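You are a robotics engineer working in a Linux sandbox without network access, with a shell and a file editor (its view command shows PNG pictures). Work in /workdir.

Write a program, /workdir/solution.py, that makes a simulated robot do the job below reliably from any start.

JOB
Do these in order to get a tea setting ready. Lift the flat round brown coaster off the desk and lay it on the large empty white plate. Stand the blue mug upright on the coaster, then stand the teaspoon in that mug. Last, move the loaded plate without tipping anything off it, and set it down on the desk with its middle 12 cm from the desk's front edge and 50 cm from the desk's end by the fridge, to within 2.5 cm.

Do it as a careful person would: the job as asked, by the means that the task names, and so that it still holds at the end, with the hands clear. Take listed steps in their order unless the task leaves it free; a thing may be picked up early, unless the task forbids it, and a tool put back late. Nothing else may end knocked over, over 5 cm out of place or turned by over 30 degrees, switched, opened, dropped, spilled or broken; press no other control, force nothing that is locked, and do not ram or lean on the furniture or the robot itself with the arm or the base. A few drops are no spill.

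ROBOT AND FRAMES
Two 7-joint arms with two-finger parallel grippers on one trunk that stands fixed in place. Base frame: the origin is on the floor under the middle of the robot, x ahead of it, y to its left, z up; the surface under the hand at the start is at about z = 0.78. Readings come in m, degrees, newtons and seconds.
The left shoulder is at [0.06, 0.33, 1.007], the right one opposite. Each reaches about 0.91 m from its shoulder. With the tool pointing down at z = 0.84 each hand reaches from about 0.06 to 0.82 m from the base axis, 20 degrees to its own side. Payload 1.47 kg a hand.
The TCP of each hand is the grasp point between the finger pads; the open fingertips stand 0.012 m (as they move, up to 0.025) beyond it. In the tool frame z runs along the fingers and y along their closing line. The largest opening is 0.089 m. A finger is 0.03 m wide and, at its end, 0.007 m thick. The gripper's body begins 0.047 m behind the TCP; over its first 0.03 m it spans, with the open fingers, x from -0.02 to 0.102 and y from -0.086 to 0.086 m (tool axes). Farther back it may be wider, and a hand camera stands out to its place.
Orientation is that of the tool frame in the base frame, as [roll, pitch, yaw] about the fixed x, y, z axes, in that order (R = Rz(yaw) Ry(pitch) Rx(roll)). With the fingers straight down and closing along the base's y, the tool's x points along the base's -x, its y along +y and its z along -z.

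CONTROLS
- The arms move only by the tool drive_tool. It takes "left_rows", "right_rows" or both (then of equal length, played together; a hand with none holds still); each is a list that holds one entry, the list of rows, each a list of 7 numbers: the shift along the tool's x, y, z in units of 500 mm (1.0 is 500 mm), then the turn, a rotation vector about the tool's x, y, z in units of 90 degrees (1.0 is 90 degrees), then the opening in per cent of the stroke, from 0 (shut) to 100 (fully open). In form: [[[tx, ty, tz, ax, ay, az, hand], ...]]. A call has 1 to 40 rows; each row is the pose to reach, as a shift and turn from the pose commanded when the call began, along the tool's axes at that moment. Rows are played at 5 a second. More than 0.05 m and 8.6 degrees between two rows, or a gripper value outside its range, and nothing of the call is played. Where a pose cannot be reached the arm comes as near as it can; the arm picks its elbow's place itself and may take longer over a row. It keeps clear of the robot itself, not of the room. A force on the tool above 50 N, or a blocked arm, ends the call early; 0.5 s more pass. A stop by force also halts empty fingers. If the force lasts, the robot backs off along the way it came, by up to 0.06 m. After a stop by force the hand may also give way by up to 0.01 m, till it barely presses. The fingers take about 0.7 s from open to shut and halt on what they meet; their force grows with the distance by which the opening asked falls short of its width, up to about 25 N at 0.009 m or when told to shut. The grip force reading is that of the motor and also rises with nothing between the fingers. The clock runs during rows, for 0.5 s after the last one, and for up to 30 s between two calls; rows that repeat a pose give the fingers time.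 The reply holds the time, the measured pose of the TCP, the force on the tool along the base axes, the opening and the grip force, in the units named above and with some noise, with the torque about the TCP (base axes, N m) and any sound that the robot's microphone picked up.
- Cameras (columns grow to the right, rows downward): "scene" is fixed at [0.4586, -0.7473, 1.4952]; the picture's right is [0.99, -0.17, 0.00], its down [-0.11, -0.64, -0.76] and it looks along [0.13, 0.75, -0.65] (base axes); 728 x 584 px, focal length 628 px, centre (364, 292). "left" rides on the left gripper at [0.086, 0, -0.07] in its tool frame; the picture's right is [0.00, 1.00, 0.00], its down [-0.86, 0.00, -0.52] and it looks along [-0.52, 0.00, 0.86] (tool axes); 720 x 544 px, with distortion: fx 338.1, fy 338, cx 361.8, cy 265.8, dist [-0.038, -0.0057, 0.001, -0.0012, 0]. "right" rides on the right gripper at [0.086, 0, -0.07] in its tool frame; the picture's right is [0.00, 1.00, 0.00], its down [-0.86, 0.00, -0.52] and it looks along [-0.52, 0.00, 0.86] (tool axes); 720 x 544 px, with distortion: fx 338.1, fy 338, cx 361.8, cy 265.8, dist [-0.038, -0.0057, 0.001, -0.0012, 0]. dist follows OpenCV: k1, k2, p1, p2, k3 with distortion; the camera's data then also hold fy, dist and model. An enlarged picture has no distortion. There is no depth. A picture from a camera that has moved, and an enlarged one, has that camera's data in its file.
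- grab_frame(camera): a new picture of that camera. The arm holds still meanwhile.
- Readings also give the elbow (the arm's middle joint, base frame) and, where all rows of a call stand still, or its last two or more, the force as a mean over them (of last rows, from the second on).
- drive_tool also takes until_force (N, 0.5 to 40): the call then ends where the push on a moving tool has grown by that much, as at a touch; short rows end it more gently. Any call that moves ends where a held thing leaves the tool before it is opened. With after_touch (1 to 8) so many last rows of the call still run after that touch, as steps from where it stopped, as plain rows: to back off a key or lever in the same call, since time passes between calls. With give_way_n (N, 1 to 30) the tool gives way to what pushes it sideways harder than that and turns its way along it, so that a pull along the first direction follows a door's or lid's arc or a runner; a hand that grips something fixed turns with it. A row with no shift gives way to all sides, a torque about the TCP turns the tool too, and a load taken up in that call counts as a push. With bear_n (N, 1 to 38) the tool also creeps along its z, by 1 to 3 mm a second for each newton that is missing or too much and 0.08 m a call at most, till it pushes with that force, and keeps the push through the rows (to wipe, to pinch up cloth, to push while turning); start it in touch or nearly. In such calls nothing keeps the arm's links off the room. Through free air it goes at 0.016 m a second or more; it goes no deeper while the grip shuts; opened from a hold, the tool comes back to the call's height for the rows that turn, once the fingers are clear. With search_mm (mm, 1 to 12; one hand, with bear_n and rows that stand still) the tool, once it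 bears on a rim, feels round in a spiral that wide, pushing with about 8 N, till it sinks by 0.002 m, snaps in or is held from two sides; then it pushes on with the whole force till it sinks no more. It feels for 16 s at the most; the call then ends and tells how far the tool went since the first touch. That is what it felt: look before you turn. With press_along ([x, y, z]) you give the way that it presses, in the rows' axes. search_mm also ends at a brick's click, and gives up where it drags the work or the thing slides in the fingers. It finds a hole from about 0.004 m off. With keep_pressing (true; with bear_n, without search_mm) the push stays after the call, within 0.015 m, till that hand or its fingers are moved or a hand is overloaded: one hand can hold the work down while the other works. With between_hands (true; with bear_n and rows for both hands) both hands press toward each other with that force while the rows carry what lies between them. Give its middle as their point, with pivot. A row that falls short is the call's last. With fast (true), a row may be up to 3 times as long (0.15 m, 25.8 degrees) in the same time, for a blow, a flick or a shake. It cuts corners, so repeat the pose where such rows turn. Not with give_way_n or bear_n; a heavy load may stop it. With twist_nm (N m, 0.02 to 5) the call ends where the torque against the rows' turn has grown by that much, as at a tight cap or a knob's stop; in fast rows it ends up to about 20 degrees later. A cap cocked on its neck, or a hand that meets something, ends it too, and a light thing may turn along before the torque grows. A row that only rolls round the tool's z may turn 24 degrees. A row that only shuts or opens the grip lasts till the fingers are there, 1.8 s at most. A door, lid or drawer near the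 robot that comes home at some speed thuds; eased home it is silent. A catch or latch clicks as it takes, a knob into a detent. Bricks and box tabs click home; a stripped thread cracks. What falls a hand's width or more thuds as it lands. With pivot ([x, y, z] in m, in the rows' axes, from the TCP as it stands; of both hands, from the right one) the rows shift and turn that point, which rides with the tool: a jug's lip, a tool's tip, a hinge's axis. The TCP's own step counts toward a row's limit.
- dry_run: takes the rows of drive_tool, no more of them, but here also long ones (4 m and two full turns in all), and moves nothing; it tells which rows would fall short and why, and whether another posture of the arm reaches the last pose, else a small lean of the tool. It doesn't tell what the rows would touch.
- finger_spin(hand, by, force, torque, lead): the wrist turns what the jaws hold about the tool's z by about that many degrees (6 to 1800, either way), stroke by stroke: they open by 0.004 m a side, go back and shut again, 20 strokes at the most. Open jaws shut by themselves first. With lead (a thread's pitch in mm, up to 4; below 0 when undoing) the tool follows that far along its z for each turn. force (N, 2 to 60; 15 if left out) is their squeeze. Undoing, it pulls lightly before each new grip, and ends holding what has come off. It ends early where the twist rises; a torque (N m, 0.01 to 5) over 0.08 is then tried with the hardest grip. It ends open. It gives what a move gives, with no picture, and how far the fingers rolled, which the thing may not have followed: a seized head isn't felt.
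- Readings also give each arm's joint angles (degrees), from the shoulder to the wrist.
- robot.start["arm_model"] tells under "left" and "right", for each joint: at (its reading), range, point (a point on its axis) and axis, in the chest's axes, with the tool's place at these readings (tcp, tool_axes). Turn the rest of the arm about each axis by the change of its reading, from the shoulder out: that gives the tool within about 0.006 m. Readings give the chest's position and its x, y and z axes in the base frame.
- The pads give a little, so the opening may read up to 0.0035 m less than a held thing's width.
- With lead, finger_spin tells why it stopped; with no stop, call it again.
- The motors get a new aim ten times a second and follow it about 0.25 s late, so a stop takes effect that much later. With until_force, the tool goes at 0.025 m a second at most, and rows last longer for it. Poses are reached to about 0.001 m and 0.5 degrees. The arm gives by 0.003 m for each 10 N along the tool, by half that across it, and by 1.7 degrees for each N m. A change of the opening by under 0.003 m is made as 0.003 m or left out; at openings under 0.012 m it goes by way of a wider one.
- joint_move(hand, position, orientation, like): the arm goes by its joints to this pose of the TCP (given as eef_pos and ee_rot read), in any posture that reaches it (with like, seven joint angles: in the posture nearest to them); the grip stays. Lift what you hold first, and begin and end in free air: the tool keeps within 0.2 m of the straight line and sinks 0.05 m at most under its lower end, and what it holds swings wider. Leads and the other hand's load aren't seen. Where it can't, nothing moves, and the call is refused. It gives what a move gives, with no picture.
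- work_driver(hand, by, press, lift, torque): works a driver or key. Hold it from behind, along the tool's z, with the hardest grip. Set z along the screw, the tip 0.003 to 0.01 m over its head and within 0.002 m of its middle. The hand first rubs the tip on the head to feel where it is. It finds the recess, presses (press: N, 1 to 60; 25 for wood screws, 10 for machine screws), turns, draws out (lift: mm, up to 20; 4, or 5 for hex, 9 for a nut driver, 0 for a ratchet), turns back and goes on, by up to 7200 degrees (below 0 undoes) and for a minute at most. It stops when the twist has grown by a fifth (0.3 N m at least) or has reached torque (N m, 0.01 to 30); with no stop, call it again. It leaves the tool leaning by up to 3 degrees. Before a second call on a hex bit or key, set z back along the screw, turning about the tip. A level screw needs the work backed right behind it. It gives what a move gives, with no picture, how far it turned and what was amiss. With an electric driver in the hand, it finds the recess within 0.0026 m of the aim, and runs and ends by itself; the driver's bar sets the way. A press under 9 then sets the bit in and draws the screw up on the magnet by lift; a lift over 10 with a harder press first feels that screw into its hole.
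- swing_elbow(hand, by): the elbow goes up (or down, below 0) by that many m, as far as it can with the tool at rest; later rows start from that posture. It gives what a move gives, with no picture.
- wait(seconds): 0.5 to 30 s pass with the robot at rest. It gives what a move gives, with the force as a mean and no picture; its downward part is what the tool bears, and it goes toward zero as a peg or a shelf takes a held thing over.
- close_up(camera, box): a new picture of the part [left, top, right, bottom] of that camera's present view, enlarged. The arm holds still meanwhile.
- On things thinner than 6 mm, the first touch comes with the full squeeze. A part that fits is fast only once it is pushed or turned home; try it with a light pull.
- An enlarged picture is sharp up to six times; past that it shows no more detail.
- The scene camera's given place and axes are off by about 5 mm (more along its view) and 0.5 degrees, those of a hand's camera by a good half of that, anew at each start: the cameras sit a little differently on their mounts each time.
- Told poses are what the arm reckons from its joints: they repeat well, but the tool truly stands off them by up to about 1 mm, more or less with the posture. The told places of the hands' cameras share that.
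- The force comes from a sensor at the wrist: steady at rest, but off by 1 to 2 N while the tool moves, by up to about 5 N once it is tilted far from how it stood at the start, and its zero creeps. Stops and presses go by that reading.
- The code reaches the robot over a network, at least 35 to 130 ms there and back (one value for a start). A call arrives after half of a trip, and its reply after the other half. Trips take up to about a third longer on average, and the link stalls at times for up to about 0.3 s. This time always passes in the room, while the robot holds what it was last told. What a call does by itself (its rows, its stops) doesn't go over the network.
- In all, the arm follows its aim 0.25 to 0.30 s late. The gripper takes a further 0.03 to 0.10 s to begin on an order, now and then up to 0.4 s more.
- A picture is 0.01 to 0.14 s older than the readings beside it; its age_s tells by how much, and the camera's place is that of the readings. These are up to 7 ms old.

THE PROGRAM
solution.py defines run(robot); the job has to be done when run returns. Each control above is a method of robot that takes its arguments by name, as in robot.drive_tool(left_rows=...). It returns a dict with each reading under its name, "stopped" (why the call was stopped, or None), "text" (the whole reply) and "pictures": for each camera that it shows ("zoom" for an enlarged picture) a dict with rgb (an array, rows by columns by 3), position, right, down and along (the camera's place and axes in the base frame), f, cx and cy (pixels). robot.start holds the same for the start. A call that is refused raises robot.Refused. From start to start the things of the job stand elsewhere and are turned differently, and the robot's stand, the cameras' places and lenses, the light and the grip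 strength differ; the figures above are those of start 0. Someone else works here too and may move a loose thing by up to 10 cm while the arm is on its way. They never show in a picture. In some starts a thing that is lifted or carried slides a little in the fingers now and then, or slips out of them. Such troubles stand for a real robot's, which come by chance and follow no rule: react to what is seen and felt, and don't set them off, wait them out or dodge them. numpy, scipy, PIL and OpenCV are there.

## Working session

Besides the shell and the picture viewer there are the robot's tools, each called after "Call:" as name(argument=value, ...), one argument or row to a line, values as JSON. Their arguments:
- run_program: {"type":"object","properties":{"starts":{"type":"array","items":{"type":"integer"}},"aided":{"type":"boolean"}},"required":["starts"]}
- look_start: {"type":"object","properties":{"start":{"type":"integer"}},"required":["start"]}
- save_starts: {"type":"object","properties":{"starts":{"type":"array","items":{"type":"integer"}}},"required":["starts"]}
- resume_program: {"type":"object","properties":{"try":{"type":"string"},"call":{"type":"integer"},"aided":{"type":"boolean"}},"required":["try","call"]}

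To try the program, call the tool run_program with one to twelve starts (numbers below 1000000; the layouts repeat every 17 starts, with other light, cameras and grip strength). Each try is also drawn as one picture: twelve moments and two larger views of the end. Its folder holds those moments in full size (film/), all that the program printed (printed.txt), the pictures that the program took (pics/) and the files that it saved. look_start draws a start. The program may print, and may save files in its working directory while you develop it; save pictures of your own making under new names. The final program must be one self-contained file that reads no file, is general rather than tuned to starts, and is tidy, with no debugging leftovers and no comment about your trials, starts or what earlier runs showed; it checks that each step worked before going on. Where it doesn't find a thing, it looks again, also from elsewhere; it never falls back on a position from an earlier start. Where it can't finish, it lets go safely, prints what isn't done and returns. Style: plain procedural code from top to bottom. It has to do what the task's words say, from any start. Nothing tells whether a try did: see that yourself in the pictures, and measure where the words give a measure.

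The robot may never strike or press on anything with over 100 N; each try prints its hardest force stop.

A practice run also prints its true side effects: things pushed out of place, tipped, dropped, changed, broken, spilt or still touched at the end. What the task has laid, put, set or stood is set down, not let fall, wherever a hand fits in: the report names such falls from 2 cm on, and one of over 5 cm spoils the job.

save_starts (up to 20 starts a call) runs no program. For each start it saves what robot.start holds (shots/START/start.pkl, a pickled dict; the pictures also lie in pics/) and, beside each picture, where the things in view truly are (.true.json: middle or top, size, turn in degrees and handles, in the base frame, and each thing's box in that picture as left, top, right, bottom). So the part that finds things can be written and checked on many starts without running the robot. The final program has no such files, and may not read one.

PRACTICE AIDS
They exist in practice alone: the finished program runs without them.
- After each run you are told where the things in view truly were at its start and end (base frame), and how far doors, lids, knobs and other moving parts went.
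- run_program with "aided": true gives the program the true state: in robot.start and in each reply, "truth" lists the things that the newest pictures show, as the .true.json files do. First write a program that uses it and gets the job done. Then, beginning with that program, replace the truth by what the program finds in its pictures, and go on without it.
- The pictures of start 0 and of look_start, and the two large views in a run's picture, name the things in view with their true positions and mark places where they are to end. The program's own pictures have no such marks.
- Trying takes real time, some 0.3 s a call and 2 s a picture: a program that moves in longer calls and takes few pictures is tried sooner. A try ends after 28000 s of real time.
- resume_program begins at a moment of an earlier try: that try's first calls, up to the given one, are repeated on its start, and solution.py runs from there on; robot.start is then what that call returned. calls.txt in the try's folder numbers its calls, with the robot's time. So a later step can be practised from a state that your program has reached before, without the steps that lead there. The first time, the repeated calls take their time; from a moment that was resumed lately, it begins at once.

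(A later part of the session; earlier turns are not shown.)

```bash
cd /workdir; ls; ls dev runs; wc -l dev/p*.py; cat dev/mk.sh; cat dev/p0_head.py
```

```text
dev
pics
runs
shots
solution.py
start0
dev:
base.py
data.py
e1.py
e2.py
e3.py
e4.py
left0.png
left1.png
left2.png
m.png
mask0left.png
mask0right.png
mask0scene.png
mask1left.png
mask1right.png
mask1scene.png
mask2left.png
mask2right.png
mask2scene.png
mk.sh
mont.py
ov.py
p0_head.py
p1_see.py
p2_move.py
p3_job.py
p9_dbg.py
right0.png
right1.png
right2.png
scene0.png
scene1.png
scene2.png
t1.py
t2.py
t3.py
t4.py
t5.py

runs:
002_start0
003_start0
004_start0
005_start0
008_start0
  111 dev/p0_head.py
  251 dev/p1_see.py
  249 dev/p2_move.py
  349 dev/p3_job.py
   60 dev/p9_dbg.py
 1020 total
cd /workdir; cat dev/p0_head.py dev/p1_see.py dev/p2_move.py dev/p3_job.py > solution.py
[ "$1" = final ] || cat dev/p9_dbg.py >> solution.py
python3 -c "import ast;ast.parse(open('solution.py').read())"
"""Tea setting: coaster onto the plate, mug onto the coaster, teaspoon into the mug, plate to its place.

The coaster is wider than the jaws, so it is carried between the lower pads of both hands. The mug is
pinched by its wall, the teaspoon by the end of its handle, and the loaded plate by its rim with both hands.
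Lengths are in metres, angles in degrees, and places in the base frame unless said otherwise.
"""
import cv2
import numpy as np
from scipy.spatial.transform import Rotation

HANDS = ("left", "right")
UP = np.array([0.0, 0.0, 1.0])

FROM_FRONT, FROM_END = 0.12, 0.50
DESK_HEIGHT, DESK_DEPTH = 0.78, 0.68
DESK_AREA = (0.25, 1.10, -0.80, 0.70)
COASTER_R, COASTER_H = 0.050, 0.006
PLATE_R, PLATE_H, PLATE_FLOOR = 0.099, 0.020, 0.006
MUG_R, MUG_H, HANDLE_R = 0.039, 0.095, 0.077
SPOON_L = 0.140

CLEAR = 0.25
STROKE = 0.0888
FINGER_W, FINGER_T = 0.030, 0.006

# What is known during one run: the robot, its last readings, and where things were last seen.
S = {}


class GiveUp(Exception):
    """A step could not be done."""


# ---------------------------------------------------------------- geometry

def unit(v):
    return np.asarray(v, float) / np.linalg.norm(v)


def heading(yaw):
    return np.array([np.cos(np.radians(yaw)), np.sin(np.radians(yaw)), 0.0])


def bearing(v):
    return float(np.degrees(np.arctan2(v[1], v[0])))


def wrap(angle):
    return (angle + 180.0) % 360.0 - 180.0


def turn(axis, angle):
    return cv2.Rodrigues(np.asarray(axis, float) * np.radians(angle))[0]


def at(place, height):
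    """The point that high above the desk."""
    return np.array([place[0], place[1], S["desk"] + height])


def apart(a, b):
    return float(np.hypot(a[0] - b[0], a[1] - b[1]))


def tilted(yaw, tilt):
    """Tool axes with the fingers swung from straight down toward yaw, the camera ahead and on top."""
    return turn(UP, yaw) @ turn([0, 1, 0], -tilt) @ np.diag([1.0, -1.0, -1.0])


def tip_length(opening):
    """How far the fingertips stand beyond the TCP; they swing on links as they shut."""
    return np.sqrt(0.055 ** 2 - (opening / 2 - 0.0089) ** 2) - 0.030


# ---------------------------------------------------------------- readings and the arm's model

def pose(hand):
    r = S["readings"]
    return (np.array(r[hand + "_eef_pos"], float),
            Rotation.from_euler("xyz", r[hand + "_ee_rot"], degrees=True).as_matrix())


def reading(hand, name):
    return np.array(S["readings"][hand + "_" + name], float)


def load_arms(start):
    axes, chest = np.array(start["chest axes"]).T, np.array(start["chest position"])
    S["arm"] = {}
    for hand in HANDS:
        m = start["arm_model"][hand]
        u, _, v = np.linalg.svd(axes @ np.array(m["tool_axes"]).T)
        S["arm"][hand] = {"at": np.array(m["at"]), "range": np.array(m["range"]),
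                          "axis": [unit(axes @ a) for a in m["axis"]],
                          "point": [axes @ p + chest for p in m["point"]],
                          "tcp": axes @ m["tcp"] + chest, "tool": u @ v}


def forward(hand, joints):
    """The tool's place and axes, and each joint's axis and point, at these joint angles."""
    arm = S["arm"][hand]
    rot, shift, axes, points = np.eye(3), np.zeros(3), [], []
    for axis, point, change in zip(arm["axis"], arm["point"], joints - arm["at"]):
        axes.append(rot @ axis)
        points.append(rot @ point + shift)
        step = turn(axis, change)
        shift = shift + rot @ (point - step @ point)
        rot = rot @ step
    return rot @ arm["tcp"] + shift, rot @ arm["tool"], np.array(axes), np.array(points)
```

```bash
cd /workdir; cat dev/p1_see.py
```

```text
# ---------------------------------------------------------------- pictures

def project(pic, points):
    """Pixels of points; those behind the camera land far outside the picture."""
    d = np.asarray(points, float) - pic["position"]
    depth = np.maximum(d @ pic["along"], 1e-3)
    x, y = d @ pic["right"] / depth, d @ pic["down"] / depth
    if pic.get("dist") is not None:
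        k1, k2, p1, p2, k3 = pic["dist"]
        r2 = np.minimum(x * x + y * y, 2.5)
        k = 1 + k1 * r2 + k2 * r2 ** 2 + k3 * r2 ** 3
        a, b = np.clip(x, -2, 2), np.clip(y, -2, 2)
        x, y = x * k + 2 * p1 * a * b + p2 * (r2 + 2 * a * a), y * k + p1 * (r2 + 2 * b * b) + 2 * p2 * a * b
    pixels = np.stack([pic["cx"] + pic["f"] * x, pic["cy"] + pic.get("fy", pic["f"]) * y], -1)
    return np.clip(pixels, -9000, 9000)


def hand_parts(opening):
    """Corners of the convex parts of a hand, in the tool frame: fingers, links, body, camera."""
    half, tip = opening / 2, tip_length(opening)
    parts = []
    for s in (1, -1):
        finger = [(half - 0.001, tip + 0.001), (half + 0.008, tip + 0.001), (half - 0.001, tip - 0.04),
                  (half + 0.014, tip - 0.04)]
        links = [(half, tip - 0.036), (half + 0.016, tip - 0.03), (half + 0.043, tip - 0.058),
                 (half + 0.04, -0.06), (half / 2, -0.055)]
        for outline in (finger, links):
            parts.append([(x, s * y, z) for x in (-0.0165, 0.0165) for y, z in outline])
    parts.append([(x, y, z) for x in (-0.022, 0.022) for y in (-0.06, 0.06) for z in (-0.046, -0.06)])
    parts.append([(x, y, z) for x in (-0.06, 0.04) for y in (-0.05, 0.05) for z in (-0.07, -0.17)])
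    parts.append([(x, y, z) for x in (0.03, 0.108) for y in (-0.022, 0.022) for z in (-0.05, -0.11)])
    return [np.array(p) for p in parts]


def unhidden(pic, camera):
    """Mask of the pixels that the robot itself does not cover."""
    mask = np.ones(pic["rgb"].shape[:2], np.uint8)
    cube = np.array([(x, y, z) for x in (-1, 1) for y in (-1, 1) for z in (-1, 1)])
    for hand in HANDS:
        p, R = pose(hand)
        parts = [p + part @ R.T for part in hand_parts(float(reading(hand, "opening")))]
        if hand == camera:
            parts = parts[:5]
        else:
            chain = [*forward(hand, reading(hand, "joint angles"))[3][[0, 3, 4, 6]], p - 0.18 * R[:, 2]]
            parts += [np.vstack([a + 0.055 * cube, b + 0.055 * cube]) for a, b in zip(chain, chain[1:])]
        for part in parts:
            part = part[(part - pic["position"]) @ pic["along"] > 0.01]
            if len(part) > 2:
                cv2.fillConvexPoly(mask, cv2.convexHull(project(pic, part).astype(np.int32)), 0)
    return cv2.erode(mask, np.ones((9, 9), np.uint8), borderType=cv2.BORDER_CONSTANT, borderValue=0)


def grid(area, step, height):
    x, y = np.meshgrid(np.arange(area[0], area[1], step), np.arange(area[2], area[3], step), indexing="ij")
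    return np.stack([x, y, np.full_like(x, S["desk"] + height)], -1)


def around(place, reach):
    return place[0] - reach, place[0] + reach, place[1] - reach, place[1] + reach


def sample(pic, points):
    """Colours at an array (rows, columns, 3) of points, and which of them are in plain view."""
    pixels = project(pic, points).astype(np.float32)
    return (cv2.remap(pic["colour"], pixels, None, cv2.INTER_LINEAR, borderMode=cv2.BORDER_REPLICATE),
            cv2.remap(pic["free"], pixels, None, cv2.INTER_NEAREST).astype(np.float32))


def develop(pic, camera):
    """Add log brightness, redness and blueness, each taken against the desk as that camera shows it."""
    pic = {k: np.asarray(v) if isinstance(v, list) else v for k, v in pic.items()}
    r, g, b = cv2.split(np.log(cv2.GaussianBlur(pic["rgb"].astype(np.float32), (0, 0), 0.8) + 2))
    pic["colour"] = cv2.merge([(r + g + b) / 3, r - g, b - g])
    pic["free"] = unhidden(pic, camera)
    if camera not in S["desk colour"]:
        colour, seen = sample(pic, grid((0.42, 0.9, -0.4, 0.45), 0.005, 0))
        if seen.mean() > 0.1:
            S["desk colour"][camera] = np.median(colour[seen > 0], axis=0)
    pic["colour"] -= S["desk colour"].get(camera, np.median(pic["colour"], axis=(0, 1)))
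    return pic


def ramp(x, low, high):
    return np.clip((x - low) / (high - low), 0, 1).astype(np.float32)


def spread(image, kernel):
    return cv2.filter2D(image, -1, kernel.astype(np.float32), borderType=cv2.BORDER_CONSTANT)


def offsets(reach, step):
    n = int(reach / step) + 1
    return np.mgrid[-n:n + 1, -n:n + 1] * step


def ring_mean(value, seen, inner, outer, step):
    """Mean of value over the visible part of a ring about each cell, and the visible share of that ring."""
    r = np.hypot(*offsets(outer, step))
    kernel = (r >= inner) & (r <= outer)
    kernel = kernel / kernel.sum()
    share = spread(seen, kernel)
    return spread(value * seen, kernel) / np.maximum(share, 0.15), share


def circle_votes(colour, seen, radius, step, contrast):
    """For each cell, how much of the visible circle about it runs along an edge."""
    smooth = cv2.GaussianBlur(colour * np.float32([1, 1.5, 1.5]), (0, 0), 0.9)
    gx, gy = cv2.Sobel(smooth, -1, 0, 1) / 8, cv2.Sobel(smooth, -1, 1, 0) / 8
    size = np.sqrt((gx * gx + gy * gy).sum(-1)) + 1e-6
    weight = seen * size / (size + contrast) / size ** 2
    x, y = offsets(radius + 3 * step, step)
    kernel = np.exp(-((np.hypot(x, y) - radius) / (1.2 * step)) ** 2)
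    kernel /= kernel.sum()
    twice = 2 * np.arctan2(y, x)
    votes = (spread((gx * gx - gy * gy).sum(-1) * weight, kernel * np.cos(twice))
             + spread(2 * (gx * gy).sum(-1) * weight, kernel * np.sin(twice)))
    return votes / np.maximum(spread(seen, kernel), 0.3)


def on_desk(points, margin):
    """Which points lie over the desk, at least margin inside its front edge, its end and the wall."""
    d = points - S["corner"]
    depth = d @ S["inward"]
    return (depth > margin) & (depth < DESK_DEPTH - margin) & (d @ S["along"] > margin)


def peak(score):
    return np.unravel_index(np.argmax(score), score.shape)


# ---------------------------------------------------------------- finding things
# Each finder searches an area of one picture and gives the best match with a score of up to 1.

def find_coaster(pic, area, step, base=0.0):
    points = grid(area, step, base + COASTER_H / 2)
    colour, seen = sample(pic, points)
    cork = ramp(colour[..., 1], 0.07, 0.17) * ramp(-colour[..., 2], 0.08, 0.2)
    inside, share = ring_mean(cork, seen, 0, COASTER_R - 0.003, step)
    outside, _ = ring_mean(cork, seen, COASTER_R + 0.005, COASTER_R + 0.015, step)
    edge = circle_votes(cv2.merge([cork] * 3), seen, COASTER_R, step, 0.15)
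    score = (inside - outside) * ramp(share, 0.2, 0.4) * (0.5 + edge.clip(0, 0.7) / 1.4)
    best = peak(score)
    return {"at": points[best], "score": float(score[best])}


def find_plate(pic, area, step, base=0.0):
    points = grid(area, step, base + PLATE_H - 0.001)
    colour, seen = sample(pic, points)
    tint = cv2.GaussianBlur(colour[..., 2], (0, 0), 0.002 / step)
    plain = ramp(-np.abs(colour[..., 1]), -0.16, -0.08) * ramp(-np.abs(tint - 0.07), -0.25, -0.15)
    inside, share = ring_mean(tint, seen * plain, PLATE_R - 0.025, PLATE_R - 0.004, step)
    outside, _ = ring_mean(tint, seen * plain, PLATE_R + 0.004, PLATE_R + 0.025, step)
    score = (ramp(inside - outside, 0.0, 0.05) * ramp(share, 0.1, 0.3)
             * circle_votes(colour, seen, PLATE_R, step, 0.008))
    best = peak(score)
    return {"at": points[best], "score": float(score[best])}


def blueness(colour):
    return colour[..., 2] - colour[..., 1]


def find_mug(pic, area, step, base=0.0):
    """The upright mug: a round white mouth on top of a blue wall."""
    points = grid(area, step, base + MUG_H - 0.001)
    colour, seen = sample(pic, points)
    mouth, _ = ring_mean(ramp(blueness(colour), 0.7, 1.1), seen, 0, MUG_R - 0.008, step)
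    rim = circle_votes(colour, seen, MUG_R - 0.002, step, 0.02) * (1 - mouth)
    cells = np.argsort(-rim, axis=None)[:4000]
    tops = points.reshape(-1, 3)[cells]
    facing = np.arctan2(*(pic["position"] - tops).T[[1, 0]])[:, None] + np.radians(np.arange(-50, 51, 20))
    ring = MUG_R * np.stack([np.cos(facing), np.sin(facing), 0 * facing], -1)
    wall = np.concatenate([tops[:, None] + ring - UP * down for down in (0.015, 0.04, 0.06, 0.08)], 1)
    colour, seen = sample(pic, wall)
    blue = (ramp(blueness(colour), 0.6, 1.0) * seen).sum(1) / np.maximum(seen.sum(1), 6)
    score = rim.ravel()[cells] * blue
    best = int(np.argmax(score))
    return {"at": tops[best], "score": float(score[best])}


def handle_votes(pic, top):
    """For each of 72 bearings, the evidence that the mug's handle points that way."""
    arc = np.radians(np.arange(-60, 61, 15))
    out, down = MUG_R + 0.032 * np.cos(arc), 0.042 - 0.027 * np.sin(arc)
    points = top + np.array([np.outer(out, heading(a)) - np.outer(down, UP) for a in range(0, 360, 5)])
    colour, seen = sample(pic, points)
    body = [top + (MUG_R + 0.004) * heading(a) - UP * z for a in range(0, 360, 20) for z in (-0.002, MUG_H)]
    outline = cv2.convexHull(project(pic, body).astype(np.float32))
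    clear = [[cv2.pointPolygonTest(outline, (float(u), float(v)), False) < 0 for u, v in row]
             for row in project(pic, points)]
    return ((ramp(blueness(colour), 0.25, 0.6) - 0.4) * seen * clear).mean(1)


def spoon_shape(x, y, grow=0.0):
    """Bowl and handle of the teaspoon, with its middle at the origin and the bowl toward +x."""
    bowl = ((x - 0.047) / (0.023 + grow)) ** 2 + (y / (0.0145 + grow)) ** 2 < 1
    handle = (x > -SPOON_L / 2 - grow) & (x < 0.026) & (np.abs(y) < 0.003 - 0.02 * x + grow)
    return bowl, handle & ~bowl


def find_spoon(pic, area, step, base=0.0, yaws=range(0, 360, 6)):
    """The lying teaspoon: a spoon-shaped patch of glints and dark streaks on a plain ground."""
    points = grid(area, step, base + 0.008)
    colour, seen = sample(pic, points)
    seen *= on_desk(points, 0.006)
    light = np.clip(colour[..., 0] * 60 + 160, 0, 255).astype(np.uint8)
    ground = cv2.medianBlur(light, int(0.025 / step) * 2 + 1).astype(np.float32)
    streaks = cv2.morphologyEx(light, cv2.MORPH_GRADIENT, np.ones((3, 3), np.uint8)) / 60
    odd = np.maximum(ramp(np.abs(light - ground) / 60, 0.07, 0.25), ramp(streaks, 0.12, 0.35)) * seen
    foreign = np.maximum.reduce([odd, ramp(np.abs(blueness(colour)), 0.25, 0.45), ramp(160 - ground, 50, 70)])
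    foreign = foreign * seen + 0.25 * (1 - seen)
    x, y = offsets(SPOON_L / 2 + 0.03, step)
    best = {"at": points[0, 0], "yaw": 0.0, "score": -1.0}
    for yaw in yaws:
        c, s, _ = heading(yaw)
        u, v = c * x + s * y, c * y - s * x
        bowl, handle = spoon_shape(u, v)
        border = np.any(spoon_shape(u, v, 0.02), 0) & ~np.any(spoon_shape(u, v, 0.005), 0)
        ends = (np.abs(v) < 0.006) & (np.abs(np.abs(u) - SPOON_L / 2 - 0.017) < 0.011)
        score = (np.sqrt((spread(odd, bowl / bowl.sum()) * spread(odd, handle / handle.sum())).clip(0))
                 - spread(foreign, border / border.sum() + 0.4 * ends / ends.sum()))
        cell = peak(score)
        if score[cell] > best["score"]:
            best = {"at": points[cell], "yaw": float(yaw), "score": float(score[cell])}
    return best


def find_edge(pic, start, outward, length, span):
    """The straight edge of the desk that is met going from start toward the bearing outward.

    The edge is followed over span to either side. It gives a point on it, its outward bearing and a score.
    """
    step, best = 0.002, {"score": -1.0}
    out, side = np.meshgrid(np.arange(0, length, step), np.arange(-span, span, 2 * step), indexing="ij")
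    for yaw in outward + np.arange(-15, 15.1, 0.5):
        points = at(start, 0) + out[..., None] * heading(yaw) + side[..., None] * heading(yaw + 90)
        colour, seen = sample(pic, points)
        colour = cv2.blur(colour, (3, 1))
        inner, outer = colour[:-3], colour[3:]
        desk = ramp(-np.abs(inner[..., 1:]).sum(-1), -0.25, -0.12) * ramp(inner[..., 0], -1.0, -0.6)
        change = np.maximum(inner[..., 0] - outer[..., 0], 1.5 * np.abs(inner - outer)[..., 1:].sum(-1))
        both = seen[:-3] * seen[3:]
        count = np.maximum(both.sum(1), 0.4 * both.shape[1])
        score = (desk * change / (change + 0.15) * both).sum(1) / count
        row = int(np.argmax(score))
        if score[row] > best["score"]:
            best = {"at": at(start, 0) + heading(yaw) * (row + 1.5) * step, "yaw": yaw, "score": float(score[row])}
    return best
```

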